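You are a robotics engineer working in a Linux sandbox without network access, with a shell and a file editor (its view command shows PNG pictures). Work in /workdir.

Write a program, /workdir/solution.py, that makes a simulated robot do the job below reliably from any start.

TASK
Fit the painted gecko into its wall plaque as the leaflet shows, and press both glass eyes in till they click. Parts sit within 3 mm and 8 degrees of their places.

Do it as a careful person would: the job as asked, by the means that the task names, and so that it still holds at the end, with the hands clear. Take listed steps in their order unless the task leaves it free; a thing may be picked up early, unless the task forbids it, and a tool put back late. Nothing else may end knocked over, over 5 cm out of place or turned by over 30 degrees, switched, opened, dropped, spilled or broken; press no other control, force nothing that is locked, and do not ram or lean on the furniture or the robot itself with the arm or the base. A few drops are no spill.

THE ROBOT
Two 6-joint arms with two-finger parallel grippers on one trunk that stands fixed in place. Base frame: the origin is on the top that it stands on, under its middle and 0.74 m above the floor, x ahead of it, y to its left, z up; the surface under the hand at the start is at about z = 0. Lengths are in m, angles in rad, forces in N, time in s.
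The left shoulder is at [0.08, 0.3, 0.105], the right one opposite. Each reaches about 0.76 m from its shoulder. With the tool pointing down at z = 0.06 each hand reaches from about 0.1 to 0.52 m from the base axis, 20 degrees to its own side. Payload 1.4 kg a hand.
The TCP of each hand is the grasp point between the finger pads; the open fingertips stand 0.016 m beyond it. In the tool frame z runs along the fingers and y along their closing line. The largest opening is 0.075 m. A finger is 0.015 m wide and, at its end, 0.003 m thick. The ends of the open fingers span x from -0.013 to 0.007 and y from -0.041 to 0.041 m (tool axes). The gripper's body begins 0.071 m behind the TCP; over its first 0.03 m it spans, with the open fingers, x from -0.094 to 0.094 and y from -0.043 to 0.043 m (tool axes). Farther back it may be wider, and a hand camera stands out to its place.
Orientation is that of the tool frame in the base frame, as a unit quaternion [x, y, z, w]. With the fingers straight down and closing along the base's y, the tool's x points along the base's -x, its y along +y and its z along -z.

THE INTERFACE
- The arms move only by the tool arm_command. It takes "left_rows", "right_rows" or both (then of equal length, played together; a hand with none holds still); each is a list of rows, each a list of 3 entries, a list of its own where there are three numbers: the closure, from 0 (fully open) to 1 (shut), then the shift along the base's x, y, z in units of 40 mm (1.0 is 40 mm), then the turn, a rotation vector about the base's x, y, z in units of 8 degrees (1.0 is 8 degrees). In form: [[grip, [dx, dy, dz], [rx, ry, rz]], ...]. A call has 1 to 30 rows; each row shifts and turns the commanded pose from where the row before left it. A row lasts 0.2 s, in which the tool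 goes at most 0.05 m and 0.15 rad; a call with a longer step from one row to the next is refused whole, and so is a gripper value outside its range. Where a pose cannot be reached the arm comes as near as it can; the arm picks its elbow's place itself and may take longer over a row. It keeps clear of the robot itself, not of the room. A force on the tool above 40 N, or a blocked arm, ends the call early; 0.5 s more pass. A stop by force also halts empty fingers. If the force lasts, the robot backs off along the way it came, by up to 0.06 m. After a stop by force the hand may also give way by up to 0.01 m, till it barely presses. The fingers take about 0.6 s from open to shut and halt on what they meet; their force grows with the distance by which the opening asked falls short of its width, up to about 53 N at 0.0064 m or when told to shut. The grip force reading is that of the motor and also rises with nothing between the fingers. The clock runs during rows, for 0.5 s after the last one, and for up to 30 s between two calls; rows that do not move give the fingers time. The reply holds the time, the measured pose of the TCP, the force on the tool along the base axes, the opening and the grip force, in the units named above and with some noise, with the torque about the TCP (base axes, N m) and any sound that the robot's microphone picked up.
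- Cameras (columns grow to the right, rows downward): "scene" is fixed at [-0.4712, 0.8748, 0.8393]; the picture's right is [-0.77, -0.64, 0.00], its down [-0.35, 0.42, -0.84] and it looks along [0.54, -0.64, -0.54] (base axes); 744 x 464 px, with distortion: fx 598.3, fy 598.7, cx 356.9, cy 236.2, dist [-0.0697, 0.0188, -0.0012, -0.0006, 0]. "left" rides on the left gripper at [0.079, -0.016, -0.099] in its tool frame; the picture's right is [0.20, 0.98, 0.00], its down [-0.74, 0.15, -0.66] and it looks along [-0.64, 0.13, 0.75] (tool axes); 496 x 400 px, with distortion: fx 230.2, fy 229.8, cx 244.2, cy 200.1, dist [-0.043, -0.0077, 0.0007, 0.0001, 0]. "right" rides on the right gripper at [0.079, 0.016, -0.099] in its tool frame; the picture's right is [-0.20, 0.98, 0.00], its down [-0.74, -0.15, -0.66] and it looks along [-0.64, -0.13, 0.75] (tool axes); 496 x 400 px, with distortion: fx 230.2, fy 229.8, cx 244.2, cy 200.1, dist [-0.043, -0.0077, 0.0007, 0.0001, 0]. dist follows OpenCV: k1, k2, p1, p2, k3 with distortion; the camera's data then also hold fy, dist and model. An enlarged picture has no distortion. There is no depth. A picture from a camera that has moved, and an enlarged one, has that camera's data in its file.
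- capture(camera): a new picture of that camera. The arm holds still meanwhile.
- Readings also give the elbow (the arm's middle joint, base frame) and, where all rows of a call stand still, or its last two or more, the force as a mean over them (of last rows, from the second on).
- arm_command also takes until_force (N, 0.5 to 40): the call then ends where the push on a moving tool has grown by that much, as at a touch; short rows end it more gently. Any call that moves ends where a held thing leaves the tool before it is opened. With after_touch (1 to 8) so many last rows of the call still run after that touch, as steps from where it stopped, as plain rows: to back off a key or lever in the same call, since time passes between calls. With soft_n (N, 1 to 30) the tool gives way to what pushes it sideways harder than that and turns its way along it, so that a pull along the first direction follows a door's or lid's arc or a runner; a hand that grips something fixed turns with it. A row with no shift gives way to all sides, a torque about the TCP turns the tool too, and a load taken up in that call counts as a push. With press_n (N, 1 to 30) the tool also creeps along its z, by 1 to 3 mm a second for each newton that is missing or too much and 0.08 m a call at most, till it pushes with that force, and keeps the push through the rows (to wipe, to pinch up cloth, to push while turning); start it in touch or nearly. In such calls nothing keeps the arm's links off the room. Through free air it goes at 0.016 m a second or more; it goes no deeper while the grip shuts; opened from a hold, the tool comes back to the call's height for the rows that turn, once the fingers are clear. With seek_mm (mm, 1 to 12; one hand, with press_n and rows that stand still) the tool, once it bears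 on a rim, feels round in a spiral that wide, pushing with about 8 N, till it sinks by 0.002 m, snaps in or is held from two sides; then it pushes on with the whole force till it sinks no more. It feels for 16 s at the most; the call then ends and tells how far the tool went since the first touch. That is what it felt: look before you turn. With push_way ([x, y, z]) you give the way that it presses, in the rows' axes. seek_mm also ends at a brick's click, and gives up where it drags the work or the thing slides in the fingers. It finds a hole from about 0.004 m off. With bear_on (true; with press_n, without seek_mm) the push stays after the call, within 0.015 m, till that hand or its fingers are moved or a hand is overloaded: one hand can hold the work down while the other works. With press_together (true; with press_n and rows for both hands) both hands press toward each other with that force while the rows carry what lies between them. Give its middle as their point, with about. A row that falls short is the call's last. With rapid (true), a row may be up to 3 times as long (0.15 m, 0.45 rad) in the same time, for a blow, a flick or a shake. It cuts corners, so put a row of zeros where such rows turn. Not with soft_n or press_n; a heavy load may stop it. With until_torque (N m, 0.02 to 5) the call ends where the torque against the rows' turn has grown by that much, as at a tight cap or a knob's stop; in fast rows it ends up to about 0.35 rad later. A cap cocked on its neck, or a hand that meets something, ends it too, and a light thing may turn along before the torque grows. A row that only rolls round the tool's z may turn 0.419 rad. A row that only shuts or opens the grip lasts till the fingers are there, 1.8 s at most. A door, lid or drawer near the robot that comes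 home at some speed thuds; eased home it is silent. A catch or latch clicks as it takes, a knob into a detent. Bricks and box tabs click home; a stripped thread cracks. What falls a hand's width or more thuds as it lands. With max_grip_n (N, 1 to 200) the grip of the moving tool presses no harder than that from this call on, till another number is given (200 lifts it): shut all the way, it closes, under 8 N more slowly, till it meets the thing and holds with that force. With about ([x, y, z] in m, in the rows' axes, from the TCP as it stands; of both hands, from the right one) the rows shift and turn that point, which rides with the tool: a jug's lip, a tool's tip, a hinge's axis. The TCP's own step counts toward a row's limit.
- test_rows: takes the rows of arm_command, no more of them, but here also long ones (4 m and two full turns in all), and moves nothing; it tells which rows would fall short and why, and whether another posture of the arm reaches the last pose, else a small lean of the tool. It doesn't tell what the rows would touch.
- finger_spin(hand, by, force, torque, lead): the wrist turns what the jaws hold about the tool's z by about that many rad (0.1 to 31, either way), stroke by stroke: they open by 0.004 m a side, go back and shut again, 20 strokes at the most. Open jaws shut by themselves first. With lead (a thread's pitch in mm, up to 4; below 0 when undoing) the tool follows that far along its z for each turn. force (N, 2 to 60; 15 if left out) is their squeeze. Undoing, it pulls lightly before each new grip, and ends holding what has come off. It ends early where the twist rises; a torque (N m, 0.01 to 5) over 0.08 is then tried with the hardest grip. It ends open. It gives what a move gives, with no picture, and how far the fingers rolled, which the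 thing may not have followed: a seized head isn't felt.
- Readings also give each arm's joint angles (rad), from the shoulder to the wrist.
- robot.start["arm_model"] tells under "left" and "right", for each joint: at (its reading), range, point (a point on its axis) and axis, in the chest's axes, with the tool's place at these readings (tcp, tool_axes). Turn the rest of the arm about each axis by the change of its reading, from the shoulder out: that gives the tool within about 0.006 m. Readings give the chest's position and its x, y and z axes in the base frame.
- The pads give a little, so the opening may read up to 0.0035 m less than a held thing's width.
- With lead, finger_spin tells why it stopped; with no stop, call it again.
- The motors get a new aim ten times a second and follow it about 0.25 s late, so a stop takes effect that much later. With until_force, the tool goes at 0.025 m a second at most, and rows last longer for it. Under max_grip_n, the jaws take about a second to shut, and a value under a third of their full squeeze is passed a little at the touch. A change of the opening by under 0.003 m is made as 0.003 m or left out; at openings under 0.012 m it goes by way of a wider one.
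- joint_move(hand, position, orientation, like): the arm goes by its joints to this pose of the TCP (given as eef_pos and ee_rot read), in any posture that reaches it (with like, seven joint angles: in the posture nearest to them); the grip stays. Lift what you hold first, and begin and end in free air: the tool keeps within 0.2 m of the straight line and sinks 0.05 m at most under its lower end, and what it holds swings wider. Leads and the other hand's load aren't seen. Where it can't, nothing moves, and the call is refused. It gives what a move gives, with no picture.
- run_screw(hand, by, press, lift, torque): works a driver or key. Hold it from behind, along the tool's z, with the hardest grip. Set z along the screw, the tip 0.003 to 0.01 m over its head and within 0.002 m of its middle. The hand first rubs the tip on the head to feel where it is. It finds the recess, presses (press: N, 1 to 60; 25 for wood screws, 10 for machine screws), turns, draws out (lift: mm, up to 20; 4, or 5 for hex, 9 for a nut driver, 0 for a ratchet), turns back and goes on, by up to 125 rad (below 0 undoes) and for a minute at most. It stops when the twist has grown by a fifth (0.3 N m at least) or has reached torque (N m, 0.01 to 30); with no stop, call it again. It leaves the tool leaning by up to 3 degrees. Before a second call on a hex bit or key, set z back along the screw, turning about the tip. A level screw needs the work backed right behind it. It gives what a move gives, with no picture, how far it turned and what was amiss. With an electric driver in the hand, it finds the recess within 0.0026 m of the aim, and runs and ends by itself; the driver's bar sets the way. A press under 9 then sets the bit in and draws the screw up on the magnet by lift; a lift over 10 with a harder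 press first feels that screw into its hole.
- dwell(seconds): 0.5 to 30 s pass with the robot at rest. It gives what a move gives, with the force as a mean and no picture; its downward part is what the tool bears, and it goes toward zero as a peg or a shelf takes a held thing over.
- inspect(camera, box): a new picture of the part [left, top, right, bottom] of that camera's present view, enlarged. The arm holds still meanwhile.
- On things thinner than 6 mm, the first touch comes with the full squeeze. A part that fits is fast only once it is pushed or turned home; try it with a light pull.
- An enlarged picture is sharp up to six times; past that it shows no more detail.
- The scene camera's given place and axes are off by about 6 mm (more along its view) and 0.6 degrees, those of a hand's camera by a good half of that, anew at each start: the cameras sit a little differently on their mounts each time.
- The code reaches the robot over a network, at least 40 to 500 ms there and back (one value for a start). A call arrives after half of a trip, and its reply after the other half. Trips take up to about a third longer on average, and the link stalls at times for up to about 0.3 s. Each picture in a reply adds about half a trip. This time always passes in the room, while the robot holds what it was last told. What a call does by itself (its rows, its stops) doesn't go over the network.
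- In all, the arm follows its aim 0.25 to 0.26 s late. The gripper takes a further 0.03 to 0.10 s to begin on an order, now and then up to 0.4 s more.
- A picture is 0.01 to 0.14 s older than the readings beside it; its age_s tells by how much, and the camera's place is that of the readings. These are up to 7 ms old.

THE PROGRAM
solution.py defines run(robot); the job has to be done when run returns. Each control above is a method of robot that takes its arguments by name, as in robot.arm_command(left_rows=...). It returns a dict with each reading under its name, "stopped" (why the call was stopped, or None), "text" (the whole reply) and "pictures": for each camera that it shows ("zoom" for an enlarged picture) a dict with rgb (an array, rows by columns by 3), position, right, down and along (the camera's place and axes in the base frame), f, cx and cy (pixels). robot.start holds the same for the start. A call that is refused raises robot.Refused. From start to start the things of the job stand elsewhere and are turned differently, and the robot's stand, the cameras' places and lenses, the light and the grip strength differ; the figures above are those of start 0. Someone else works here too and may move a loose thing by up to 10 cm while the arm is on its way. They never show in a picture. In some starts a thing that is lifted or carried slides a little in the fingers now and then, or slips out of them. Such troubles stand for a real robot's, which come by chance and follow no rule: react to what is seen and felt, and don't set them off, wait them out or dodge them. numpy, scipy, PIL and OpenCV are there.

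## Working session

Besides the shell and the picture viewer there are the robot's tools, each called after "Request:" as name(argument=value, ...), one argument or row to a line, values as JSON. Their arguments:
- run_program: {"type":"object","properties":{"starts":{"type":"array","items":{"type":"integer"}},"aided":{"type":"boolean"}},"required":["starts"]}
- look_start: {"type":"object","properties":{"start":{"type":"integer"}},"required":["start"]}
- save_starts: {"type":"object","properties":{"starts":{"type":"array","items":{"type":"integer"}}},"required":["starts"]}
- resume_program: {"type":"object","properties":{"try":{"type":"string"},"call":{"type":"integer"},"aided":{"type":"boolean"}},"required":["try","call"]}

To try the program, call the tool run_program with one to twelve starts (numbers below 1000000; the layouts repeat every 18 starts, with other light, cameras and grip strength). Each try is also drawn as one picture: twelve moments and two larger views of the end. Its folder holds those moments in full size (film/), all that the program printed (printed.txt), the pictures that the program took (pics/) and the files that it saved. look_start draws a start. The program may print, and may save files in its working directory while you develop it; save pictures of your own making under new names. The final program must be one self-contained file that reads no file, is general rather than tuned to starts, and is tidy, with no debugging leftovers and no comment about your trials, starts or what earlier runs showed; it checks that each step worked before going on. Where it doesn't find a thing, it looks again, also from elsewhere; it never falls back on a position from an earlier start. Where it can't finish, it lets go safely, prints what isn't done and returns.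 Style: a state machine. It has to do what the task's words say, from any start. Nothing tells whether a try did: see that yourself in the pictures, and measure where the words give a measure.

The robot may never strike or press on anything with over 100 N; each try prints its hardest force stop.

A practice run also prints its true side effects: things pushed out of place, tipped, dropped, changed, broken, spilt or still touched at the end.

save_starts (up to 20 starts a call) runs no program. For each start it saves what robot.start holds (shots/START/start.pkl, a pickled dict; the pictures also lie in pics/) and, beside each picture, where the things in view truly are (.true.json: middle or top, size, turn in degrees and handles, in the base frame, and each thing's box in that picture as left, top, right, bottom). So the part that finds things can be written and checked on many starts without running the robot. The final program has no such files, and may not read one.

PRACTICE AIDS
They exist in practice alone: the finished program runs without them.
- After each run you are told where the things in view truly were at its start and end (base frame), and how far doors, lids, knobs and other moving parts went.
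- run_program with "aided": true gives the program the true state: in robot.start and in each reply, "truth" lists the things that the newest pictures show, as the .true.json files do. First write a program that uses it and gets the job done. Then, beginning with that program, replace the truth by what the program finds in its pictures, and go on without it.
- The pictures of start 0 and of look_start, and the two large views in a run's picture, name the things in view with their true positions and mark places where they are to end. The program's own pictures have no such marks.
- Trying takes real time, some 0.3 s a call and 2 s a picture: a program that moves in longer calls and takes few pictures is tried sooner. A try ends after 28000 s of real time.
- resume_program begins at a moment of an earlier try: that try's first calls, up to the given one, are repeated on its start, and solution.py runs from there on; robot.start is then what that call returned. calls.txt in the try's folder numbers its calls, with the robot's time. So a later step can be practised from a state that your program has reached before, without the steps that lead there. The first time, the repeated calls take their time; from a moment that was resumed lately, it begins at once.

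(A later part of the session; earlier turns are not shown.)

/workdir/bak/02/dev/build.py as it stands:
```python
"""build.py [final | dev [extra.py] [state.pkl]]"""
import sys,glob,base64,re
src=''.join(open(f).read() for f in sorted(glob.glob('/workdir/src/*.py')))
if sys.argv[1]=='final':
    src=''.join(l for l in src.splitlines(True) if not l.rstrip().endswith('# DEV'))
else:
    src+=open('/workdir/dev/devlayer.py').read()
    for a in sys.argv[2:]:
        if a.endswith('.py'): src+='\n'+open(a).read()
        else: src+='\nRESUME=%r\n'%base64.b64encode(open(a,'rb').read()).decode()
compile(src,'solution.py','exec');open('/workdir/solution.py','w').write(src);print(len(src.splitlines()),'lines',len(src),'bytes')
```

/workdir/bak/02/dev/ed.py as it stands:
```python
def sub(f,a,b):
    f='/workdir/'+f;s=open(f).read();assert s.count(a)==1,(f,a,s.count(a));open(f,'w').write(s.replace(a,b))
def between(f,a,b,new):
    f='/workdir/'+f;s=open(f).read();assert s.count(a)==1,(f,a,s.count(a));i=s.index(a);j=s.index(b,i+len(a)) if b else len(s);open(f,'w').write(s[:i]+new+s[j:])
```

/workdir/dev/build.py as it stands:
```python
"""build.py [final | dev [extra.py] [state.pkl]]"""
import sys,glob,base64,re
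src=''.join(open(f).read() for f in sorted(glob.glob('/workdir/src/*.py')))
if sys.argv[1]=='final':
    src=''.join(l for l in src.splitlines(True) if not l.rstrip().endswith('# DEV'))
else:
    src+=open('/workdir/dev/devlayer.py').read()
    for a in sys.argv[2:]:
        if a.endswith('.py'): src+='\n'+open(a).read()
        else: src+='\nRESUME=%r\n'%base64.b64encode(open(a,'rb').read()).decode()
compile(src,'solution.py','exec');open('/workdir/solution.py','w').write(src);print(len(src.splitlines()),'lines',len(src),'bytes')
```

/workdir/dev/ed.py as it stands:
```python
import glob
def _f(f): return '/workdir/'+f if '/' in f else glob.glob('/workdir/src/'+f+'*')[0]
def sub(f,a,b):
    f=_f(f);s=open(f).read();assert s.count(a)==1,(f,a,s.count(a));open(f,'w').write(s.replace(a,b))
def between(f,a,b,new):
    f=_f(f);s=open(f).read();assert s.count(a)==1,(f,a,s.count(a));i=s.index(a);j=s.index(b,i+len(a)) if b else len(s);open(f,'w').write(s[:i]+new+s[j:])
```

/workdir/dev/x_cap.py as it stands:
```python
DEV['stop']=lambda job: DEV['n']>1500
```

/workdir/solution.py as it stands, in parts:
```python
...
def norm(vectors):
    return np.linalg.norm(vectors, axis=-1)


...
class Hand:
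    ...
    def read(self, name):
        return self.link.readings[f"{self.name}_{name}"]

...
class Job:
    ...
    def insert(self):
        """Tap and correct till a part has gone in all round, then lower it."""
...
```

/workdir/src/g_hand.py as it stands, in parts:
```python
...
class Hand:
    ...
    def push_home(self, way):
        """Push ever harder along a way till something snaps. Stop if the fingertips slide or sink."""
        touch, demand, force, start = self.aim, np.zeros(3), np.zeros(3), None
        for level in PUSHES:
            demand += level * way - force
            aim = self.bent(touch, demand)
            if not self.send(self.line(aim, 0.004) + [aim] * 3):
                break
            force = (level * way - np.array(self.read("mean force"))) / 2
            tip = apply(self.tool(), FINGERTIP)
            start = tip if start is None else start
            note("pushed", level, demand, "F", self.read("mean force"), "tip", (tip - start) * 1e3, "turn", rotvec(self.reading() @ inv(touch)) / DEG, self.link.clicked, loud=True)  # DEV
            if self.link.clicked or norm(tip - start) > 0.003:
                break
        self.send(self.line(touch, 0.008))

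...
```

```bash
cd /workdir; cat runs/018_start4/log.txt | tail -40; ls runs/018_start4/dbg runs/018_start4/film; cat dev/devlayer.py
```

```text
521 t0 == PRESS eye
522 t0 go left [0.4000 0.0996 0.0738] 1
524 t756   saw 001 plaque [1.00 1.00]  [0.3771 -0.0115 0.0079] yaw -92.2 tilt 0.5 [1 1 12]
524 t756 press offset [3.88 0.79 23.96]
526 t758   saw 002 plaque [0.93 0.83]  [0.3769 -0.0116 0.0072] yaw -92.4 tilt 0.5 [15 6 35]
526 t758 press offset [-2.25 1.05 7.65]
529 t764 pushed 5 [-0.50 0.04 -5.00] F [1.43 -1.27 7.43] tip [0.0000 0.0000 0.0000] turn [-0.4884 0.3714 0.0232] False
530 t766 pushed 9 [-0.43 -0.55 -7.79] F [1.25 -0.42 10.04] tip [-1.00 -1.66 -0.78] turn [-0.5679 0.3614 -0.2030] False
531 t768 pushed 13 [-0.65 -0.69 -11.27] F [-1.42 1.40 11.80] tip [-1.30 -1.68 -1.35] turn [-0.6930 0.3915 -0.2535] False
532 t771 pushed 17 [-2.41 0.09 -15.87] F [0.58 0.51 16.94] tip [-2.47 -0.66 -1.65] turn [-0.38 0.77 0.03] False
536 t777   saw 003 head [1.00 1.00]  [0.3890 0.1005 0.0181] yaw -92.1 tilt 0.1 [90 43]
536 t777   saw 003 eye [0.72 1.00]  [0.4009 0.0997 0.0270] yaw -92.1 tilt 0.3 [68 28 0]
536 t777 EYE [-0.03 -0.04 0.86 0.20 -0.26 -0.00] [68 28 0] [0.72 1.00 0.00]
536 t777 == CHOOSE eye
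536 t777 == PRESS eye
537 t777 go left [0.3993 0.0975 0.0732] 1
539 t779   saw 004 plaque [1.00 0.57]  [0.3780 -0.0111 0.0073] yaw -92.0 tilt 0.2 [18 7 31]
539 t779 press offset [-0.10 -1.54 23.83]
541 t782   saw 005 plaque [1.00 0.71]  [0.3781 -0.0105 0.0075] yaw -92.1 tilt 0.3 [15 7 25]
541 t782 press offset [-0.12 -0.85 9.07]
544 t788 pushed 5 [-0.50 0.04 -5.00] F [-0.55 -0.22 7.64] tip [0.0000 0.0000 0.0000] turn [-0.3424 0.0319 -0.1027] False
545 t790 pushed 9 [-1.42 -0.03 -7.68] F [-1.24 0.83 9.53] tip [-1.29 -0.20 -0.26] turn [-0.3861 0.3531 -0.2032] False
546 t792 HEARD [heard: snap]
546 t792 pushed 13 [-2.89 0.45 -11.41] F [2.05 -0.52 13.27] tip [-2.73 1.12 -1.90] turn [-0.1432 0.6857 -0.2006] True
549 t798 == CHOOSE eye
549 t798 == VERIFY eye
549 t798 end: calls 549 pics 5 real 132 attempts [1 2 2 2 1 1 2 2 2 3]
549 t798 errors [-1.41 0.22 -0.11 -4.31 -1.17 -1.95] [-0.89 0.59 -1.18 0.22 -0.02 0.06] [-0.48 -0.02 2.17 0.07 -0.23 -0.19] [-1.70 0.57 0.62 0.23 -0.90 0.08] [-0.72 0.19 -0.84 -0.10 -0.08 -0.01] [0.48 0.02 0.56 -0.12 -0.91 -0.23] leaflet [0.5340 0.0100 0.0000] boards [[0.3780 0.2830 0.0000] [0.3570 -0.3080 0.0000]]
runs/018_start4/dbg:
001_c524.jpg
001_c524.pkl
002_c526.jpg
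002_c526.pkl
003_c536.jpg
003_c536.pkl
004_c539.jpg
004_c539.pkl
005_c541.jpg
005_c541.pkl

runs/018_start4/film:
00_630s.png
01_630s.png
02_664s.png
03_664s.png
04_699s.png
05_699s.png
06_736s.png
07_736s.png
08_775s.png
09_775s.png
10_798s.png
11_798s.png


# ---- dev layer
import pickle, time, io, os, base64, traceback, zlib
np.set_printoptions(precision=4, suppress=True, linewidth=200)
MM = np.array([1e3] * 3 + [1 / DEG] * 3)
RESUME = None
DEV = dict(n=0, pics=0, log=[], out=None, job=None, t=0, truth=None, stop=None, k=0)
LONG={'body':'gecko body','head':'gecko head','thick tail':'thick tail piece','curled tail':'curled tail piece'}
def _s(a):
    if isinstance(a, (list, tuple)) and len(a) and isinstance(a[0], (float, np.floating)): a = np.array(a)
    if isinstance(a, np.ndarray) and a.dtype.kind == 'f':
        return '[' + ' '.join(('%.4f' if abs(a).max() < .7 and len(a.ravel()) == 3 else '%.2f') % v for v in a.ravel()) + ']'
    if isinstance(a, (list, tuple)): return '[' + ' '.join(_s(v) for v in a) + ']'
    return '%.4f' % a if isinstance(a, (float, np.floating)) else str(a)
def note(*a, loud=False):
    line = '%d t%.0f ' % (DEV['n'], DEV['t']) + ' '.join(_s(v) for v in a)
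    if loud: print(line)
    if DEV['out']: DEV['out'].write(line + '\n'); DEV['out'].flush()
def describe(m):
    return '%s %s c%.1f lean%.0f w%.0f gap%.0f' % (m.hand.name, 'final' if m.final else 'stop(%.2f,%.2f)' % tuple(m.goal[:2, 3]) if m.goal is not None else 'none', m.cost, np.arcsin(m.pick[2, 0]) / DEG if m.pick is not None else 0, m.grip.width * 1e3, m.gap * 1e3)
def show(view, thing, fit, text=''):
    if not DEV['out']: return
    if not hasattr(view, 'im'):
        view.im = view.rgb[:, :, ::-1].astype(np.uint8).copy(); view.lines = 0; DEV['k'] += 1; view.file = 'dbg/%03d_c%d' % (DEV['k'], DEV['n'])
        pickle.dump(dict(pose=view.pose, pic=view.number, hidden=np.packbits(view.hidden), others=np.packbits(view.others)), open(view.file + '.pkl', 'wb'))
        cv2.drawContours(view.im, cv2.findContours(view.hidden, cv2.RETR_LIST, cv2.CHAIN_APPROX_SIMPLE)[0], -1, (0, 0, 255), 1)
    name = getattr(thing, 'name', 'plaque' if thing else '')
    M = fit.M if fit else None if thing is None or thing.pose is None else inv(view.pose) @ thing.pose
    line = lambda p, c: cv2.polylines(view.im, [np.rint(p * 8).astype(np.int32)], True, c if fit else (0, 255, 255), 1, cv2.LINE_AA, 3)
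    if M is not None:
        if isinstance(thing, Eye):
            for P in (GLASS, PEG, PUPIL): line(cv2.convexHull(view.pixels(apply(M, P)).astype(np.float32)), (255, 0, 0))
        elif isinstance(thing, Part): line(view.pixels(apply(M, at_height(thing.outline, HALF))), (255, 0, 255))
        else: line(view.pixels(apply(M, at_height(RECESS, HALF))), (255, 255, 0))
    label = '%s %s %s' % (name, _s(np.array(fit.shares, float)[:2]) if fit else 'NONE', text); view.lines += 1
    cv2.putText(view.im, label, (3, 16 + 16 * view.lines), 0, .5, (255, 0, 0), 1, cv2.LINE_AA)
    cv2.imwrite(view.file + '.jpg', view.im)
    W = view.pose @ M if M is not None else None
    note('  saw' if fit else '  MISS', view.file[4:7], label, *([W[:3, 3], 'yaw %.1f tilt %.1f' % (yaw_of(W) / DEG, tilt_of(W) / DEG), fit.counts[:3]] if fit else []))
_init = View.__init__
def _view_init(self, picture):
    _init(self, picture); self.number = DEV['pics']
View.__init__ = _view_init
class Recorder:
    def __init__(s, robot): s.robot, s.start, s.Refused = robot, robot.start, robot.Refused
    def __getattr__(s, name):
        def call(**kw):
            r = getattr(s.robot, name)(**kw); DEV['n'] += 1; DEV['t'] = r.get('time_s', DEV['t'])
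            if name in ('capture', 'inspect'): DEV['pics'] += 1
            if 'truth' in r: DEV['truth'] = r['truth']
            DEV['log'].append(dict(n=DEV['n'], name=name, kw=kw, reply={k: v for k, v in r.items() if k != 'pictures'}))
            heard = [l for l in r['text'].split('\n') if 'heard' in l.lower()]
            if heard: note('HEARD', heard, loud=True)
            return r
        return call
class Pick(pickle.Pickler):
    def persistent_id(s, o):
        if isinstance(o, type) and globals().get(o.__name__) is o and o.__module__ == Job.__module__: return o.__name__
        if isinstance(o, Recorder): return 'robot'
        if isinstance(o, np.ndarray) and o.size > 60000: return 'none'
class Unpick(pickle.Unpickler):
    def persistent_load(s, k): return DEV.get('robot') if k == 'robot' else None if k == 'none' else globals()[k]
def checkpoint(job):
    note('==', job.state.name, getattr(job.thing, 'name', ''))
    if not DEV['out']: return
    b = io.BytesIO(); Pick(b).dump((job, DEV['n'])); open('state/%04d_%s.pkl' % (DEV['n'], job.state.name), 'wb').write(zlib.compress(b.getvalue()))
    if DEV['stop'] and DEV['stop'](job): raise StopIteration
def dev_run(robot):
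    os.makedirs('dbg', exist_ok=True); os.makedirs('state', exist_ok=True); DEV['out'] = open('log.txt', 'w'); t0 = time.time()
    rec = DEV['robot'] = Recorder(robot)
    try:
        if RESUME:
            job, DEV['n'] = Unpick(io.BytesIO(zlib.decompress(base64.b64decode(RESUME)))).load()
        else: job = Job(rec)
        DEV["job"] = migrate(job)
        globals().get('experiment', Job.run)(job)
    except StopIteration: pass
    except Exception:
        note(traceback.format_exc(), loud=True)
    pickle.dump(DEV['log'], open('log.pkl', 'wb'))
    w = DEV['job'].world
    note('end: calls', DEV['n'], 'pics', DEV['pics'], 'real %.0f' % (time.time() - t0), 'attempts', [DEV['job'].attempts[t] for t in w.things()], loud=True)
    note('errors', *[h.errors[k:k+6] * (MM if k else 1 / DEG) for h in w.hands for k in (0, 6, 12)], 'leaflet', None if w.leaflet is None else w.leaflet[:3, 3], 'boards', [b[:3, 3] for b in w.boards])
def report(w):
    T = DEV['robot'].start.get('truth')
    note('furniture', None if w.leaflet is None else w.leaflet[:3, 3], [np.r_[b[:2, 3] * 1e3, yaw_of(b) / DEG] for b in w.boards], 'plaque', w.plaque.pose[:3, 3], yaw_of(w.plaque.pose) / DEG)
    for t in w.things(): note('  known', t.name, None if t.pose is None else t.pose[:3, 3], None if t.pose is None else round(tilt_of(t.pose) / DEG))
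def _eye_state(self, d):
    if 'pose' in d: d['loose_pose'] = d.pop('pose')
    self.__dict__.update(d)
Eye.__setstate__ = _eye_state
def migrate(job):
    for e in job.world.eyes: e.head = job.world.head
    job.world.__dict__.setdefault('bearing', None)
    return job
```

View /workdir/runs/018_start4/film.png

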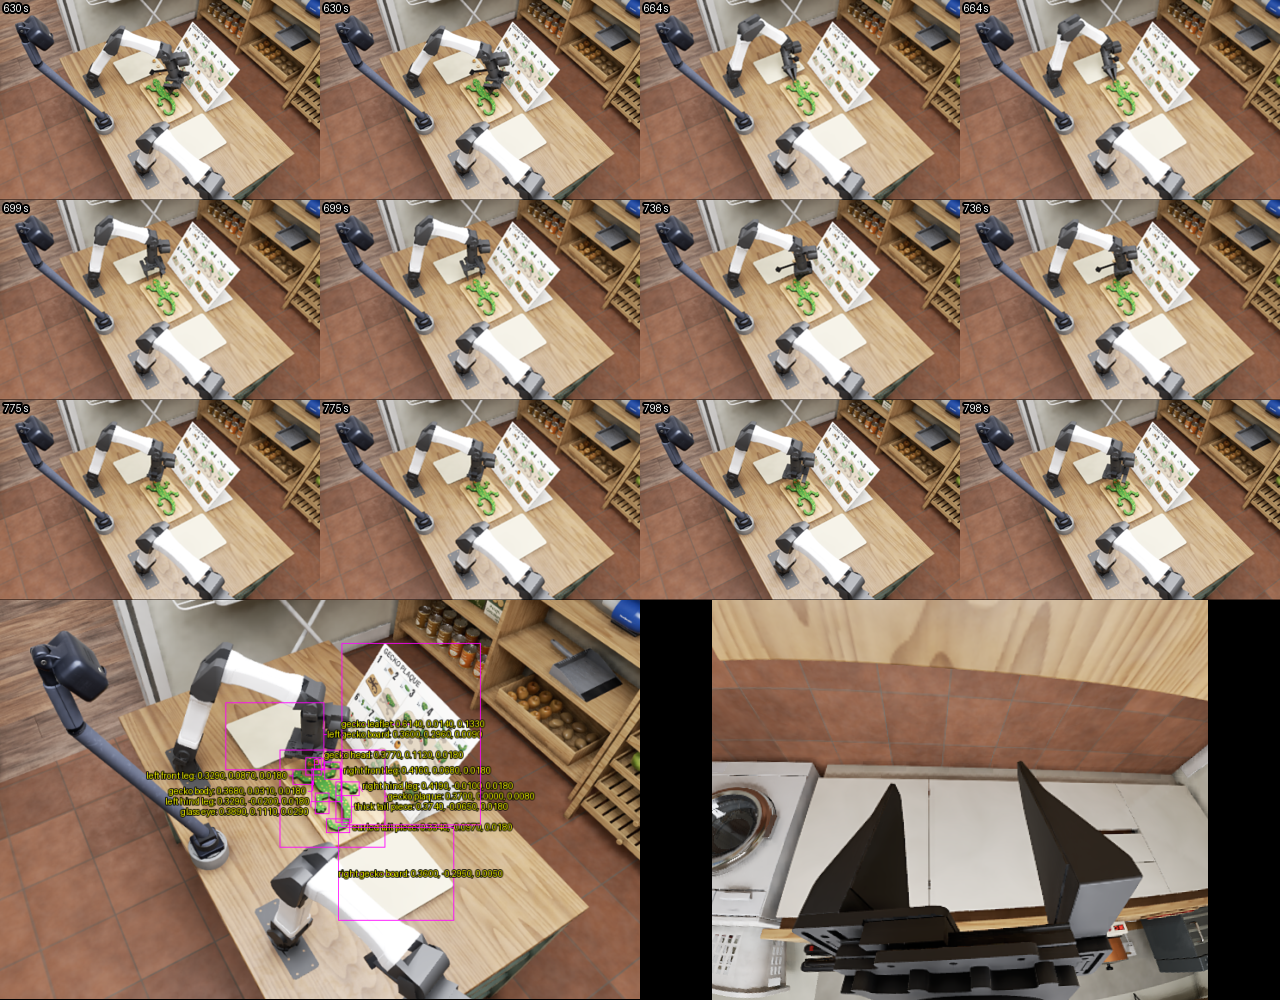

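```bash
cd /workdir; mkdir -p bak/03; cp src/*.py bak/03/; python3 - <<'E'
import sys; sys.path.insert(0,'dev')
from ed import *
sub('g_hand',"norm(tip - start) > 0.003:","norm(tip - start) > 0.002 + 0.00015 * level:")
E
python3 dev/build.py dev dev/x_cap.py; python3 -c "import ast;ast.parse(open('solution.py').read())"
```

```text
2514 lines 125652 bytes
```

Request:
run_program(
  starts=[0,3,5,6],
  aided=true,
)

```text
start 0: the program ran to its end; ended at 1663 s after 1159 calls; force stops 0; side effects: none; picture: runs/019_start0/film.png
truly, at the start (base frame, m): gecko plaque middle [0.325, -0.056, 0.008], turned -91.0 degrees; gecko body middle [0.383, 0.351, 0.018], turned -159.0 degrees; gecko head middle [0.175, -0.214, 0.008], turned -130.0 degrees; thick tail piece middle [0.251, -0.444, 0.018], turned -141.0 degrees; curled tail piece middle [0.24, 0.282, 0.018], turned 66.0 degrees; right front leg middle [0.42, -0.377, 0.018], turned -9.0 degrees; left front leg middle [0.335, 0.204, 0.018], turned -105.0 degrees; right hind leg middle [0.458, 0.26, 0.014], turned -96.0 degrees; left hind leg middle [0.299, -0.304, 0.018], turned -60.0 degrees; glass eye middle [0.41, 0.225, 0.021], turned -90.0 degrees; glass eye middle [0.279, 0.397, 0.006], turned -8.0 degrees; left gecko board middle [0.31, 0.245, 0.009], turned -90.0 degrees; right gecko board middle [0.306, -0.343, 0.005], turned -90.0 degrees; gecko leaflet middle [0.565, -0.034, 0.133], turned -91.0 degrees
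truly, at the end (base frame, m): gecko plaque middle [0.325, -0.055, 0.008], turned -91.0 degrees; gecko body middle [0.324, -0.025, 0.018], turned -91.0 degrees; gecko head middle [0.333, 0.056, 0.018], turned -91.0 degrees; thick tail piece middle [0.328, -0.122, 0.018], turned -90.0 degrees; curled tail piece middle [0.288, -0.153, 0.018], turned -92.0 degrees; right front leg middle [0.373, 0.012, 0.018], turned -91.0 degrees; right hind leg middle [0.375, -0.067, 0.018], turned -91.0 degrees; left hind leg middle [0.285, -0.074, 0.018], turned -91.0 degrees; glass eye middle [0.324, 0.056, 0.029], turned 73.0 degrees; glass eye middle [0.345, 0.056, 0.029], turned -167.0 degrees; right gecko board middle [0.306, -0.343, 0.005], turned -90.0 degrees; gecko leaflet middle [0.565, -0.034, 0.133], turned -91.0 degrees; left gecko board middle [0.31, 0.245, 0.009], turned -90.0 degrees
0.0000 0.0000 0.0000] turn [-0.98 0.33 0.53] False
517 t793 pushed 9 [1.14 -0.53 -7.20] F [-0.56 -0.92 10.52] tip [0.0298 -0.1474 -0.3757] turn [-0.83 0.31 0.54] False
518 t795 HEARD [heard: snap]
518 t795 pushed 13 [1.71 -0.95 -10.44] F [-0.89 -0.65 13.10] tip [-0.51 -0.45 -1.61] turn [-0.91 0.24 0.31] True
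574 t871 TAPS thick tail right 1
602 t908 TAPS curled tail right 1
692 t1041 REGAIN body 0.0416
701 t1051 REGAIN body 0.0416
710 t1061 REGAIN body 0.0416
741 t1103 REGAIN body 0.0416
750 t1113 REGAIN body 0.0416
762 t1127 TAPS body right 1
783 t1162 REGAIN head 0.0000
814 t1201 TAPS head left 2
844 t1247 TAPS right hind leg right 1
891 t1307 TAPS left front leg left 4
929 t1357 TAPS left hind leg right 1
967 t1407 TAPS head left 1
1052 t1524 TAPS thick tail right 1
1079 t1560 TAPS left hind leg right 1
1106 t1597 TAPS right hind leg right 1
1144 t1647 TAPS left front leg left 1
1159 t1662 Traceback (most recent call last):
  File "solution.py", line 2493, in dev_run
    globals().get('experiment', Job.run)(job)
    ~~~~~~~~~~~~~~~~~~~~~~~~~~~~~~~~~~~~^^^^^
  File "solution.py", line 2030, in run
    self.state = getattr(self, self.state.name.lower())()
                 ~~~~~~~~~~~~~~~~~~~~~~~~~~~~~~~~~~~~~~^^
  File "solution.py", line 2390, in verify
    hand = world.check(part, hand)
  File "solution.py", line 1971, in check
    return next((hand for hand in itertools.chain([hand], self.visit(thing.pose[:3, 3], 3, 0.18))
                 if check(hand, thing)), None)
  File "solution.py", line 1972, in <genexpr>
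    if check(hand, thing)), None)
       ~~~~~^^^^^^^^^^^^^
  File "solution.py", line 1928, in check_part
    fit = part.follow(view, inv(view.pose) @ part.pose)
  File "solution.py", line 603, in follow
    return self.refine(view, self.best_of(view, poses)) or self.recognise(view, painted_dots(view))
                             ~~~~~~~~~~~~^^^^^^^^^^^^^
  File "solution.py", line 589, in best_of
    image = blur(np.clip(view.green / GREEN - 0.8, -1, 1), 0.0004 * view.focal[0] / poses[0, 2, 3])
  File "solution.py", line 311, in blur
    return cv2.GaussianBlur(image, (0, 0), sigma)
           ~~~~~~~~~~~~~~~~^^^^^^^^^^^^^^^^^^^^^^
cv2.error: OpenCV(4.12.0) /io/opencv/modules/imgproc/src/smooth.dispatch.cpp:293: error: (-215:Assertion failed) ksize.width > 0 && ksize.width % 2 == 1 && ksize.height > 0 && ksize.height % 2 == 1 in function 'createGaussianKernels'


1159 t1662 end: calls 1159 pics 384 real 2681 attempts [9 5 3 3 3 2 4 5 2 6]

start 3: the program ran to its end; ended at 792 s after 668 calls; force stops 0; side effects: none; picture: runs/019_start3/film.png
truly, at the start (base frame, m): gecko plaque middle [0.375, -0.057, 0.008], turned -89.0 degrees; gecko body middle [0.493, 0.282, 0.018], turned 176.0 degrees; gecko head middle [0.516, -0.452, 0.008], turned 65.0 degrees; thick tail piece middle [0.235, -0.404, 0.018], turned -122.0 degrees; curled tail piece middle [0.244, 0.293, 0.018], turned 4.0 degrees; right front leg middle [0.198, -0.313, 0.008], turned -59.0 degrees; left front leg middle [0.385, 0.204, 0.018], turned -105.0 degrees; right hind leg middle [0.253, 0.388, 0.008], turned -51.0 degrees; left hind leg middle [0.353, -0.306, 0.018], turned -60.0 degrees; glass eye middle [0.46, 0.225, 0.021], turned -90.0 degrees; glass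 eye middle [0.304, 0.184, 0.016], turned 64.0 degrees; left gecko board middle [0.36, 0.245, 0.009], turned -90.0 degrees; right gecko board middle [0.36, -0.345, 0.005], turned -90.0 degrees; gecko leaflet middle [0.633, -0.039, 0.133], turned -90.0 degrees
truly, at the end (base frame, m): gecko plaque middle [0.376, -0.057, 0.008], turned -89.0 degrees; gecko body middle [0.374, -0.027, 0.018], turned -90.0 degrees; gecko head middle [0.381, 0.055, 0.018], turned -90.0 degrees; thick tail piece middle [0.379, -0.122, 0.018], turned -89.0 degrees; curled tail piece middle [0.34, -0.154, 0.018], turned -89.0 degrees; right front leg middle [0.42, 0.011, 0.018], turned -89.0 degrees; left front leg middle [0.333, 0.03, 0.018], turned -89.0 degrees; right hind leg middle [0.424, -0.067, 0.018], turned -90.0 degrees; left hind leg middle [0.335, -0.077, 0.018], turned -89.0 degrees; glass eye middle [0.393, 0.054, 0.029], turned 123.0 degrees; glass eye middle [0.372, 0.054, 0.029], turned 165.0 degrees; right gecko board middle [0.36, -0.345, 0.005], turned -90.0 degrees; left gecko board middle [0.363, 0.255, 0.009], turned -97.0 degrees
124 t144 TAPS body right 1
188 t222 TAPS head left 3
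209 t248 REGAIN thick tail 0.0000
240 t278 TAPS thick tail right 2
305 t360 TAPS curled tail right 3
332 t393 REGAIN left front leg 0.0122
350 t408 TAPS left front leg left 4
379 t445 TAPS right front leg right 2
409 t476 TAPS left hind leg right 3
440 t513 TAPS right hind leg left 3
456 t531 ground [0.3556 -0.1880 0.0387] [1.60 -1.50 5.10]
484 t564 ground [0.34 -0.63 1.62] [0.80 -0.50 6.70]
495 t579 RIM [7.85 -1.18 6.61] [-0.50 1.00 1.60]
500 t587 PEG left [0.00 0.00] at [-0.31 -0.11 10.40] to [2.95 -1.91 6.30]
512 t602 PEG left [-1.76 -0.39] at [-0.84 -1.30 10.10] to [2.74 -3.58 6.48]
524 t617 PEG left [1.76 0.39] at [2.87 0.44 8.92] to [6.62 -2.28 6.60]
529 t625 PEG left [-0.39 1.76] at [-0.26 1.62 10.48] to [4.40 -0.56 6.57]
534 t633 PEG left [0.39 -1.76] at [0.09 -1.47 10.20] to [4.00 -4.80 6.40]
544 t644 PEG left [-3.42 -0.75] at [-3.44 -0.36 10.63] to [-2.76 -1.06 3.30]
557 t659 pushed 5 [0.50 0.04 -5.00] F [1.91 -1.00 7.79] tip [0.0000 0.0000 0.0000] turn [0.56 -0.82 -0.04] False
558 t661 pushed 9 [2.10 -0.42 -7.61] F [-2.69 1.53 8.10] tip [0.79 0.21 -0.79] turn [0.85 -0.79 0.08] False
559 t663 pushed 13 [1.60 0.41 -12.05] F [-1.41 0.31 12.52] tip [0.91 1.36 -1.92] turn [0.82 -0.65 -0.04] False
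560 t665 pushed 17 [1.95 0.64 -16.30] F [-0.57 -0.45 17.13] tip [0.57 1.68 -2.89] turn [0.87 -0.56 -0.04] False
561 t667 pushed 21 [2.91 0.51 -20.23] F [-1.19 -0.82 20.59] tip [0.37 1.73 -3.60] turn [1.00 -0.56 0.08] False
562 t669 HEARD [heard: snap]
562 t669 pushed 25 [3.76 0.20 -24.44] F [-2.79 0.23 23.92] tip [0.59 2.28 -4.82] turn [1.18 -0.25 0.31] True
626 t742 RIM [0.16 4.35 5.08] [1.20 -1.80 2.70]
638 t757 PEG left [0.00 0.00] at [0.52 0.54 7.92] to [-0.81 0.15 3.31]
651 t773 pushed 5 [-0.50 -0.00 -5.00] F [1.06 -1.01 6.53] tip [0.0000 0.0000 0.0000] turn [-0.95 0.44 0.18] False
652 t775 pushed 9 [-0.62 -0.51 -8.23] F [1.22 -0.46 9.37] tip [-1.08 -0.86 -0.89] turn [-0.91 0.56 0.00] False
653 t777 HEARD [heard: snap]
653 t777 pushed 13 [-0.86 -0.74 -12.05] F [1.14 -0.63 12.78] tip [-1.25 -1.35 -2.53] turn [-0.94 0.84 -0.07] True
The gecko is in its plaque and both eyes are pressed home.
668 t792 end: calls 668 pics 187 real 1461 attempts [2 2 2 2 2 1 1 1 5 3]

start 5: the program ran to its end; ended at 687 s after 589 calls; force stops 0; side effects: none; picture: runs/019_start5/film.png
truly, at the start (base frame, m): gecko plaque middle [0.302, 0.012, 0.008], turned -94.0 degrees; gecko body middle [0.384, 0.425, 0.015], turned -82.0 degrees; gecko head middle [0.408, -0.271, 0.018], turned -111.0 degrees; thick tail piece middle [0.233, -0.407, 0.017], turned 92.0 degrees; curled tail piece middle [0.158, 0.222, 0.014], turned -75.0 degrees; right front leg middle [0.307, -0.4, 0.018], turned 106.0 degrees; left front leg middle [0.335, 0.254, 0.018], turned -105.0 degrees; right hind leg middle [0.173, 0.386, 0.015], turned 56.0 degrees; left hind leg middle [0.303, -0.256, 0.018], turned -60.0 degrees; glass eye middle [0.41, 0.275, 0.021], turned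 -90.0 degrees; glass eye middle [0.441, -0.024, 0.006], turned 109.0 degrees; left gecko board middle [0.31, 0.295, 0.009], turned -90.0 degrees; right gecko board middle [0.31, -0.295, 0.005], turned -90.0 degrees; gecko leaflet middle [0.567, 0.035, 0.133], turned -91.0 degrees
truly, at the end (base frame, m): gecko plaque middle [0.303, 0.012, 0.008], turned -94.0 degrees; gecko body middle [0.303, 0.041, 0.018], turned -94.0 degrees; gecko head middle [0.318, 0.122, 0.018], turned -95.0 degrees; thick tail piece middle [0.302, -0.054, 0.018], turned -94.0 degrees; curled tail piece middle [0.259, -0.083, 0.018], turned -95.0 degrees; right front leg middle [0.354, 0.075, 0.018], turned -94.0 degrees; left front leg middle [0.268, 0.101, 0.018], turned -94.0 degrees; right hind leg middle [0.35, -0.002, 0.018], turned -94.0 degrees; left hind leg middle [0.261, -0.005, 0.018], turned -94.0 degrees; glass eye middle [0.33, 0.12, 0.029], turned 79.0 degrees; glass eye middle [0.309, 0.122, 0.029], turned -126.0 degrees; left gecko board middle [0.311, 0.294, 0.009], turned -91.0 degrees; right gecko board middle [0.31, -0.295, 0.005], turned -90.0 degrees
107 t111 TAPS body left 2
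136 t146 TAPS head right 2
167 t182 TAPS thick tail right 1
194 t214 TAPS curled tail left 1
219 t239 TAPS left front leg left 1
246 t272 TAPS right front leg right 1
271 t298 TAPS left hind leg right 1
332 t366 TAPS right hind leg left 3
351 t387 ground [0.19 -0.05 0.99] [2.50 -2.20 4.00]
373 t416 ground [2.17 0.56 -1.64] [0.60 0.00 2.20]
384 t431 RIM [7.61 -0.58 6.21] [-1.30 -1.70 3.70]
388 t436 PEG left [0.00 0.00] at [-0.28 0.26 9.26] to [0.68 0.59 1.75]
401 t450 pushed 5 [0.50 -0.01 -5.00] F [-1.04 0.57 7.47] tip [0.0000 0.0000 0.0000] turn [0.68 -0.81 -0.63] False
402 t452 pushed 9 [0.63 0.27 -7.77] F [0.25 -0.26 10.46] tip [0.60 0.43 -0.70] turn [0.76 -0.91 -0.52] False
403 t454 HEARD [heard: snap]
403 t454 pushed 13 [1.60 0.12 -11.04] F [-0.60 -0.56 13.32] tip [0.65 1.27 -1.78] turn [0.91 -0.85 -0.41] True
438 t494 ground [0.93 -0.27 0.59] [-1.60 1.70 4.40]
449 t509 RIM [-0.70 4.65 4.04] [-0.50 0.40 1.80]
461 t524 PEG left [0.00 0.00] at [-0.23 -0.16 7.07] to [-1.20 -1.63 4.90]
468 t534 PEG left [1.75 0.43] at [1.68 0.62 6.56] to [-0.25 -1.70 3.63]
477 t545 PEG left [-1.75 -0.43] at [-1.53 -0.77 6.77] to [-3.22 -3.31 4.93]
484 t555 PEG left [0.43 -1.75] at [0.28 -1.69 6.54] to [-0.49 -3.11 3.65]
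491 t565 PEG left [-0.43 1.75] at [-0.35 1.88 7.92] to [-0.56 -0.36 6.01]
503 t580 PEG left [3.40 0.84] at [4.52 0.68 6.66] to [1.91 -2.35 4.32]
512 t591 PEG left [-3.40 -0.84] at [-3.22 -1.12 7.25] to [-4.30 -3.52 5.88]
512 t591 REGAIN eye 0.0106
537 t626 ground [1.10 -1.08 1.32] [-0.40 0.00 4.90]
548 t643 RIM [1.00 5.61 5.77] [-1.90 0.40 1.60]
553 t651 PEG left [0.00 0.00] at [0.14 0.20 8.42] to [0.38 -0.03 3.36]
566 t667 pushed 5 [-0.50 0.04 -5.00] F [-1.01 0.66 5.43] tip [0.0000 0.0000 0.0000] turn [1.01 -0.47 -0.08] False
567 t669 pushed 9 [-1.65 0.42 -8.79] F [2.40 -0.78 9.62] tip [-1.40 0.79 -0.85] turn [1.15 -0.15 -0.09] False
568 t671 HEARD [heard: snap]
568 t671 pushed 13 [-1.30 0.10 -12.48] F [0.09 -0.15 12.20] tip [-1.00 0.84 -2.36] turn [1.23 -0.25 -0.03] True
The gecko is in its plaque and both eyes are pressed home.
589 t687 end: calls 589 pics 192 real 1364 attempts [1 1 1 1 1 1 1 2 5 3]

start 6: the program ran to its end; ended at 1027 s after 701 calls; force stops 0; side effects: none; picture: runs/019_start6/film.png
truly, at the start (base frame, m): gecko plaque middle [0.355, 0.042, 0.008], turned -96.0 degrees; gecko body middle [0.187, 0.193, 0.008], turned 84.0 degrees; gecko head middle [0.384, -0.392, 0.008], turned 95.0 degrees; thick tail piece middle [0.241, -0.309, 0.018], turned 135.0 degrees; curled tail piece middle [0.272, 0.342, 0.018], turned 3.0 degrees; right front leg middle [0.465, -0.38, 0.008], turned -55.0 degrees; left front leg middle [0.385, 0.304, 0.018], turned -105.0 degrees; right hind leg middle [0.368, 0.471, 0.013], turned 156.0 degrees; left hind leg middle [0.353, -0.206, 0.018], turned -60.0 degrees; glass eye middle [0.46, 0.325, 0.021], turned -90.0 degrees; glass eye middle [0.277, 0.442, 0.016], turned -13.0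 degrees; left gecko board middle [0.36, 0.345, 0.009], turned -90.0 degrees; right gecko board middle [0.36, -0.245, 0.005], turned -90.0 degrees; gecko leaflet middle [0.616, 0.054, 0.133], turned -90.0 degrees
truly, at the end (base frame, m): gecko plaque middle [0.355, 0.042, 0.008], turned -96.0 degrees; gecko body middle [0.358, 0.073, 0.018], turned -96.0 degrees; gecko head middle [0.374, 0.152, 0.018], turned -96.0 degrees; thick tail piece middle [0.352, -0.023, 0.018], turned -96.0 degrees; curled tail piece middle [0.309, -0.05, 0.018], turned -96.0 degrees; right front leg middle [0.408, 0.105, 0.018], turned -97.0 degrees; left front leg middle [0.323, 0.134, 0.018], turned -96.0 degrees; right hind leg middle [0.403, 0.026, 0.018], turned -97.0 degrees; left hind leg middle [0.313, 0.027, 0.018], turned -96.0 degrees; glass eye middle [0.386, 0.151, 0.029], turned -146.0 degrees; glass eye middle [0.365, 0.153, 0.029], turned -152.0 degrees; left gecko board middle [0.36, 0.345, 0.009], turned -90.0 degrees; right gecko board middle [0.36, -0.245, 0.005], turned -90.0 degrees
116 t159 TAPS body left 1
171 t250 TAPS head left 2
198 t292 TAPS thick tail right 1
230 t339 TAPS curled tail left 2
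264 t380 TAPS curled tail left 5
290 t415 TAPS left front leg left 1
349 t512 TAPS right front leg left 3
384 t564 TAPS left hind leg right 4
443 t654 TAPS right hind leg left 2
460 t680 ground [-0.01 0.79 -0.23] [1.30 1.30 4.90]
482 t716 ground [0.49 1.04 0.01] [0.20 -1.20 4.20]
506 t751 ground [0.17 -0.09 2.86] [-1.00 0.80 3.10]
517 t771 RIM [9.99 -1.55 7.23] [1.00 -1.10 2.60]
522 t780 PEG left [0.00 0.00] at [0.48 -0.02 10.60] to [5.23 -1.59 7.03]
527 t789 PEG left [-1.67 -0.66] at [-1.63 -0.96 10.37] to [-1.45 -0.69 6.00]
536 t804 PEG left [1.67 0.66] at [1.55 0.40 10.87] to [5.38 -0.73 7.00]
541 t813 PEG left [-0.66 1.67] at [-0.70 1.47 10.08] to [3.56 0.26 7.23]
553 t832 PEG left [0.66 -1.67] at [-0.00 -1.60 11.11] to [5.03 -3.64 6.84]
558 t839 PEG left [-3.26 -1.28] at [-2.92 -1.15 10.21] to [-2.51 -0.86 3.71]
571 t859 pushed 5 [0.50 -0.05 -5.00] F [-0.48 0.98 7.40] tip [0.0000 0.0000 0.0000] turn [0.4411 -0.6226 0.3044] False
572 t861 pushed 9 [0.91 0.39 -7.80] F [-1.06 1.11 9.62] tip [0.1295 0.3469 -0.5245] turn [0.57 -0.78 0.31] False
573 t863 HEARD [heard: snap]
573 t863 pushed 13 [1.22 0.86 -11.49] F [-2.68 0.84 12.22] tip [0.18 1.90 -2.19] turn [0.84 -0.69 0.32] True
606 t910 RIM [3.31 6.12 7.74] [2.00 -1.00 4.50]
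616 t924 PEG left [0.00 0.00] at [0.32 -0.02 10.75] to [-0.67 0.47 4.27]
629 t942 pushed 5 [-0.49 0.08 -5.00] F [-0.49 0.95 6.40] tip [0.0000 0.0000 0.0000] turn [0.6022 -0.6943 0.0890] False
630 t944 pushed 9 [-1.38 0.65 -8.30] F [2.39 -0.16 10.59] tip [-1.06 0.91 -0.65] turn [0.6656 -0.4894 -0.0267] False
631 t946 pushed 13 [-1.03 0.70 -11.51] F [0.73 0.70 13.12] tip [-1.09 1.53 -1.64] turn [0.74 -0.45 -0.03] False
632 t949 pushed 17 [-1.70 1.21 -15.45] F [2.08 -0.54 16.04] tip [-2.05 2.13 -2.41] turn [1.04 -0.24 -0.03] False
633 t951 HEARD [heard: snap]
633 t951 pushed 21 [-1.89 1.14 -19.93] F [2.13 -0.46 20.60] tip [-2.39 2.39 -3.79] turn [1.18 -0.16 0.09] True
678 t1002 TAPS left hind leg left 3
The gecko is in its plaque and both eyes are pressed home.
701 t1027 end: calls 701 pics 229 real 1908 attempts [1 2 1 2 1 2 2 2 4 3]
```

```bash
cd /workdir; grep -E "==|SEAT|HEARD|MISS|held up" runs/019_start0/log.txt | awk '$1>330' | cut -c1-150 | grep -v -E "== (ALIGN|INSERT|RELEASE|CARRY|GRASP|CHOOSE)" | head -150
```

```text
352 t526 == CHECK right hind leg
353 t526 SEAT right hind leg [-0.00 -0.56 0.71 -0.41 0.48 0.29]
353 t526 == APPROACH eye
371 t563   MISS 108 plaque NONE 
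372 t563   MISS 109 plaque NONE 
372 t563 == REGAIN eye
374 t566   MISS 110 plaque NONE 
375 t566   MISS 111 plaque NONE 
381 t577   MISS 113 plaque NONE 
384 t580   MISS 115 plaque NONE 
386 t584 == PEG eye
390 t590   MISS 117 plaque NONE 
391 t590   MISS 118 plaque NONE 
391 t590 == REGAIN eye
393 t593   MISS 119 plaque NONE 
397 t596   MISS 121 plaque NONE 
400 t600   MISS 123 plaque NONE 
401 t600   MISS 124 plaque NONE 
401 t600 == REGAIN eye
403 t604   MISS 125 plaque NONE 
404 t604   MISS 126 plaque NONE 
409 t616 == SET_DOWN eye
417 t628 == CHECK eye
418 t628 == APPROACH eye
438 t664 == PEG eye
463 t704 == CHECK eye
464 t704 == PRESS eye
475 t726 HEARD [heard: snap]
478 t732 == APPROACH eye
495 t759 == PEG eye
499 t765   MISS 150 eye NONE 
501 t767   MISS 151 eye NONE 
507 t779 == CHECK eye
508 t779 == PRESS eye
518 t795 HEARD [heard: snap]
521 t800 == VERIFY eye
524 t803 SEAT body [-1.56 0.17 0.73 -0.25 -0.05 -0.63]
525 t803 SEAT head [0.59 0.11 -1.91 -0.99 -2.38 0.42]
526 t803 SEAT thick tail [-3.73 1.26 1.76 0.02 -0.37 1.62]
527 t803 SEAT curled tail [2.61 -0.00 -2.59 -0.79 0.19 0.07]
528 t803 SEAT left front leg [-0.61 0.03 -0.25 0.64 0.81 -0.18]
529 t803 SEAT right front leg [0.44 -0.44 -0.49 -0.20 -0.05 -0.69]
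530 t803 SEAT left hind leg [-0.83 0.03 0.42 0.22 0.03 -0.50]
531 t803 SEAT right hind leg [-0.19 -0.47 0.29 0.46 0.09 -0.30]
531 t803 == APPROACH curled tail
545 t834 == SET_DOWN curled tail
553 t846 == CHECK curled tail
554 t846 == APPROACH thick tail
578 t878 == CHECK thick tail
579 t878 SEAT thick tail [0.14 -0.24 0.98 -0.15 -0.36 -0.16]
579 t878 == APPROACH curled tail
606 t915 == CHECK curled tail
607 t915 SEAT curled tail [-0.28 -0.30 -0.30 -0.82 0.46 0.52]
607 t915 == VERIFY curled tail
610 t918 SEAT body [-2.28 0.21 0.07 -1.34 0.96 -0.65]
611 t918 SEAT head [-4.39 1.70 -1.83 -0.10 0.43 0.03]
612 t918 SEAT thick tail [0.24 -0.60 1.20 -0.66 -0.36 -0.13]
613 t918 SEAT curled tail [-0.16 -0.48 -0.63 -0.80 0.55 0.81]
614 t918   MISS 188 left front leg NONE 
617 t923   MISS 189 plaque NONE 
618 t923   MISS 190 plaque NONE 
621 t931 SEAT left front leg [0.57 1.19 -1.03 0.18 -0.16 0.53]
622 t931 SEAT right front leg [1.19 1.15 -0.54 -0.30 -0.02 -0.21]
623 t931 SEAT left hind leg [-0.21 -1.02 0.18 0.05 -0.01 -0.55]
624 t931 SEAT right hind leg [-1.12 -2.71 0.88 -0.32 0.42 -0.35]
624 t931 == APPROACH head
639 t961 == SET_DOWN head
647 t974 == CHECK head
648 t974 == APPROACH right hind leg
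662 t1002 == SET_DOWN right hind leg
671 t1015 == CHECK right hind leg
672 t1015 == APPROACH body
692 t1041 == REGAIN body
701 t1051 == REGAIN body
710 t1061 == REGAIN body
714 t1068 == SET_DOWN body
722 t1080 == CHECK body
723 t1080 == APPROACH body
741 t1103 == REGAIN body
750 t1113 == REGAIN body
766 t1133 == CHECK body
767 t1133 SEAT body [0.38 -0.36 0.17 -0.37 -0.09 -0.10]
767 t1133 == APPROACH head
782 t1162 held up left stopped in row 5 (left hand): the held thing left the tool; the commanded pose is now the measured one time_s: 1161.8 | left_ee
783 t1162   MISS 240 head NONE 
783 t1162 == REGAIN head
785 t1166 == SEARCH head
789 t1168 == APPROACH head
805 t1189   MISS 245 head NONE 
807 t1192   MISS 246 head NONE 
818 t1207 == CHECK head
819 t1207 SEAT head [0.31 -0.49 -0.30 -0.85 -0.06 -0.36]
819 t1207 == APPROACH right hind leg
848 t1254 == CHECK right hind leg
849 t1254 SEAT right hind leg [0.22 -0.70 0.06 0.06 0.30 -0.05]
849 t1254 == VERIFY right hind leg
852 t1257 SEAT body [0.57 -0.35 -0.74 -0.28 -0.15 -0.07]
853 t1257 SEAT head [-0.09 -0.18 -0.22 -0.91 0.74 -0.18]
854 t1257 SEAT thick tail [0.63 -0.17 0.01 0.19 -0.04 -0.40]
855 t1257 SEAT curled tail [-0.26 -0.56 -0.16 0.21 -0.17 0.62]
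856 t1257 SEAT left front leg [-1.59 0.10 2.19 5.88 10.72 -0.43]
857 t1257 SEAT right front leg [-0.38 0.09 0.96 -0.18 0.49 -0.67]
858 t1257 SEAT left hind leg [0.17 -0.86 0.18 0.24 -0.03 -0.38]
859 t1257 SEAT right hind leg [0.24 -0.73 -0.03 -0.06 0.32 0.13]
859 t1257 == APPROACH left front leg
875 t1287   MISS 270 left front leg NONE 
878 t1290   MISS 271 left front leg NONE 
880 t1292   MISS 272 left front leg NONE 
895 t1314 == CHECK left front leg
896 t1314 SEAT left front leg [-0.71 0.21 0.38 0.59 0.36 0.02]
896 t1314 == VERIFY left front leg
899 t1317 SEAT body [0.62 -0.28 -0.29 -0.05 -0.19 -0.12]
900 t1317 SEAT head [0.31 -0.47 -0.12 -1.23 0.39 -0.21]
901 t1317 SEAT thick tail [-1.34 -0.57 1.01 0.23 0.26 -0.11]
902 t1317 SEAT curled tail [-0.01 -0.64 -1.05 -0.48 0.25 0.83]
903 t1317 SEAT left front leg [-0.76 0.11 1.45 -1.64 0.21 -0.14]
904 t1317 SEAT right front leg [-0.12 0.40 -0.33 -0.27 0.04 -0.56]
905 t1317 SEAT left hind leg [-1.99 -0.89 1.19 0.23 0.86 -0.18]
906 t1317 SEAT right hind leg [-0.53 -1.07 0.11 -0.30 0.81 -0.05]
906 t1317 == APPROACH left hind leg
933 t1363 == CHECK left hind leg
934 t1363 SEAT left hind leg [-0.35 -0.15 -0.21 0.14 0.06 -0.52]
934 t1363 == VERIFY left hind leg
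937 t1366 SEAT body [0.21 -0.12 -0.21 -0.27 0.16 0.24]
938 t1366 SEAT head [-3.01 0.39 -1.61 -1.81 0.88 0.28]
939 t1366 SEAT thick tail [0.76 -0.30 0.45 -0.19 -0.34 -0.50]
940 t1366 SEAT curled tail [-0.06 -0.50 -0.33 -0.55 -1.35 0.61]
941 t1366 SEAT left front leg [-0.04 -0.01 0.47 0.07 0.11 0.13]
942 t1366 SEAT right front leg [-1.63 0.83 -0.62 0.32 0.21 -0.46]
943 t1366 SEAT left hind leg [-0.76 0.10 -0.89 1.15 0.11 -0.57]
944 t1366 SEAT right hind leg [0.31 -0.72 0.30 -0.00 0.49 0.15]
944 t1366 == APPROACH head
962 t1399   MISS 307 head NONE 
971 t1413 == CHECK head
972 t1413 SEAT head [-0.76 0.05 0.05 -1.15 -0.10 -0.04]
972 t1413 == VERIFY head
975 t1416 SEAT body [-0.48 -0.22 0.55 0.05 0.12 0.19]
976 t1416 SEAT head [-1.61 0.04 0.19 -1.16 0.14 -0.22]
977 t1416 SEAT thick tail [-2.32 -0.11 1.51 0.60 -0.19 -0.19]
978 t1416 SEAT curled tail [0.55 -0.52 -0.44 -0.31 -0.59 1.25]
979 t1416   MISS 315 left front leg NONE 
982 t1421 SEAT left front leg [-0.92 0.37 -0.68 0.60 -0.15 0.07]
983 t1421 SEAT right front leg [-1.90 -0.06 0.30 -0.35 0.17 -0.61]
984 t1421 SEAT left hind leg [-2.13 -0.08 0.90 -0.20 -0.07 -0.30]
985 t1421 SEAT right hind leg [-4.98 -1.63 2.40 0.43 0.94 1.17]
985 t1421 == APPROACH left hind leg
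1001 t1451 == SET_DOWN left hind leg
1008 t1462 == CHECK left hind leg
1009 t1462 == APPROACH right hind leg
1022 t1485 == SET_DOWN right hind leg
```

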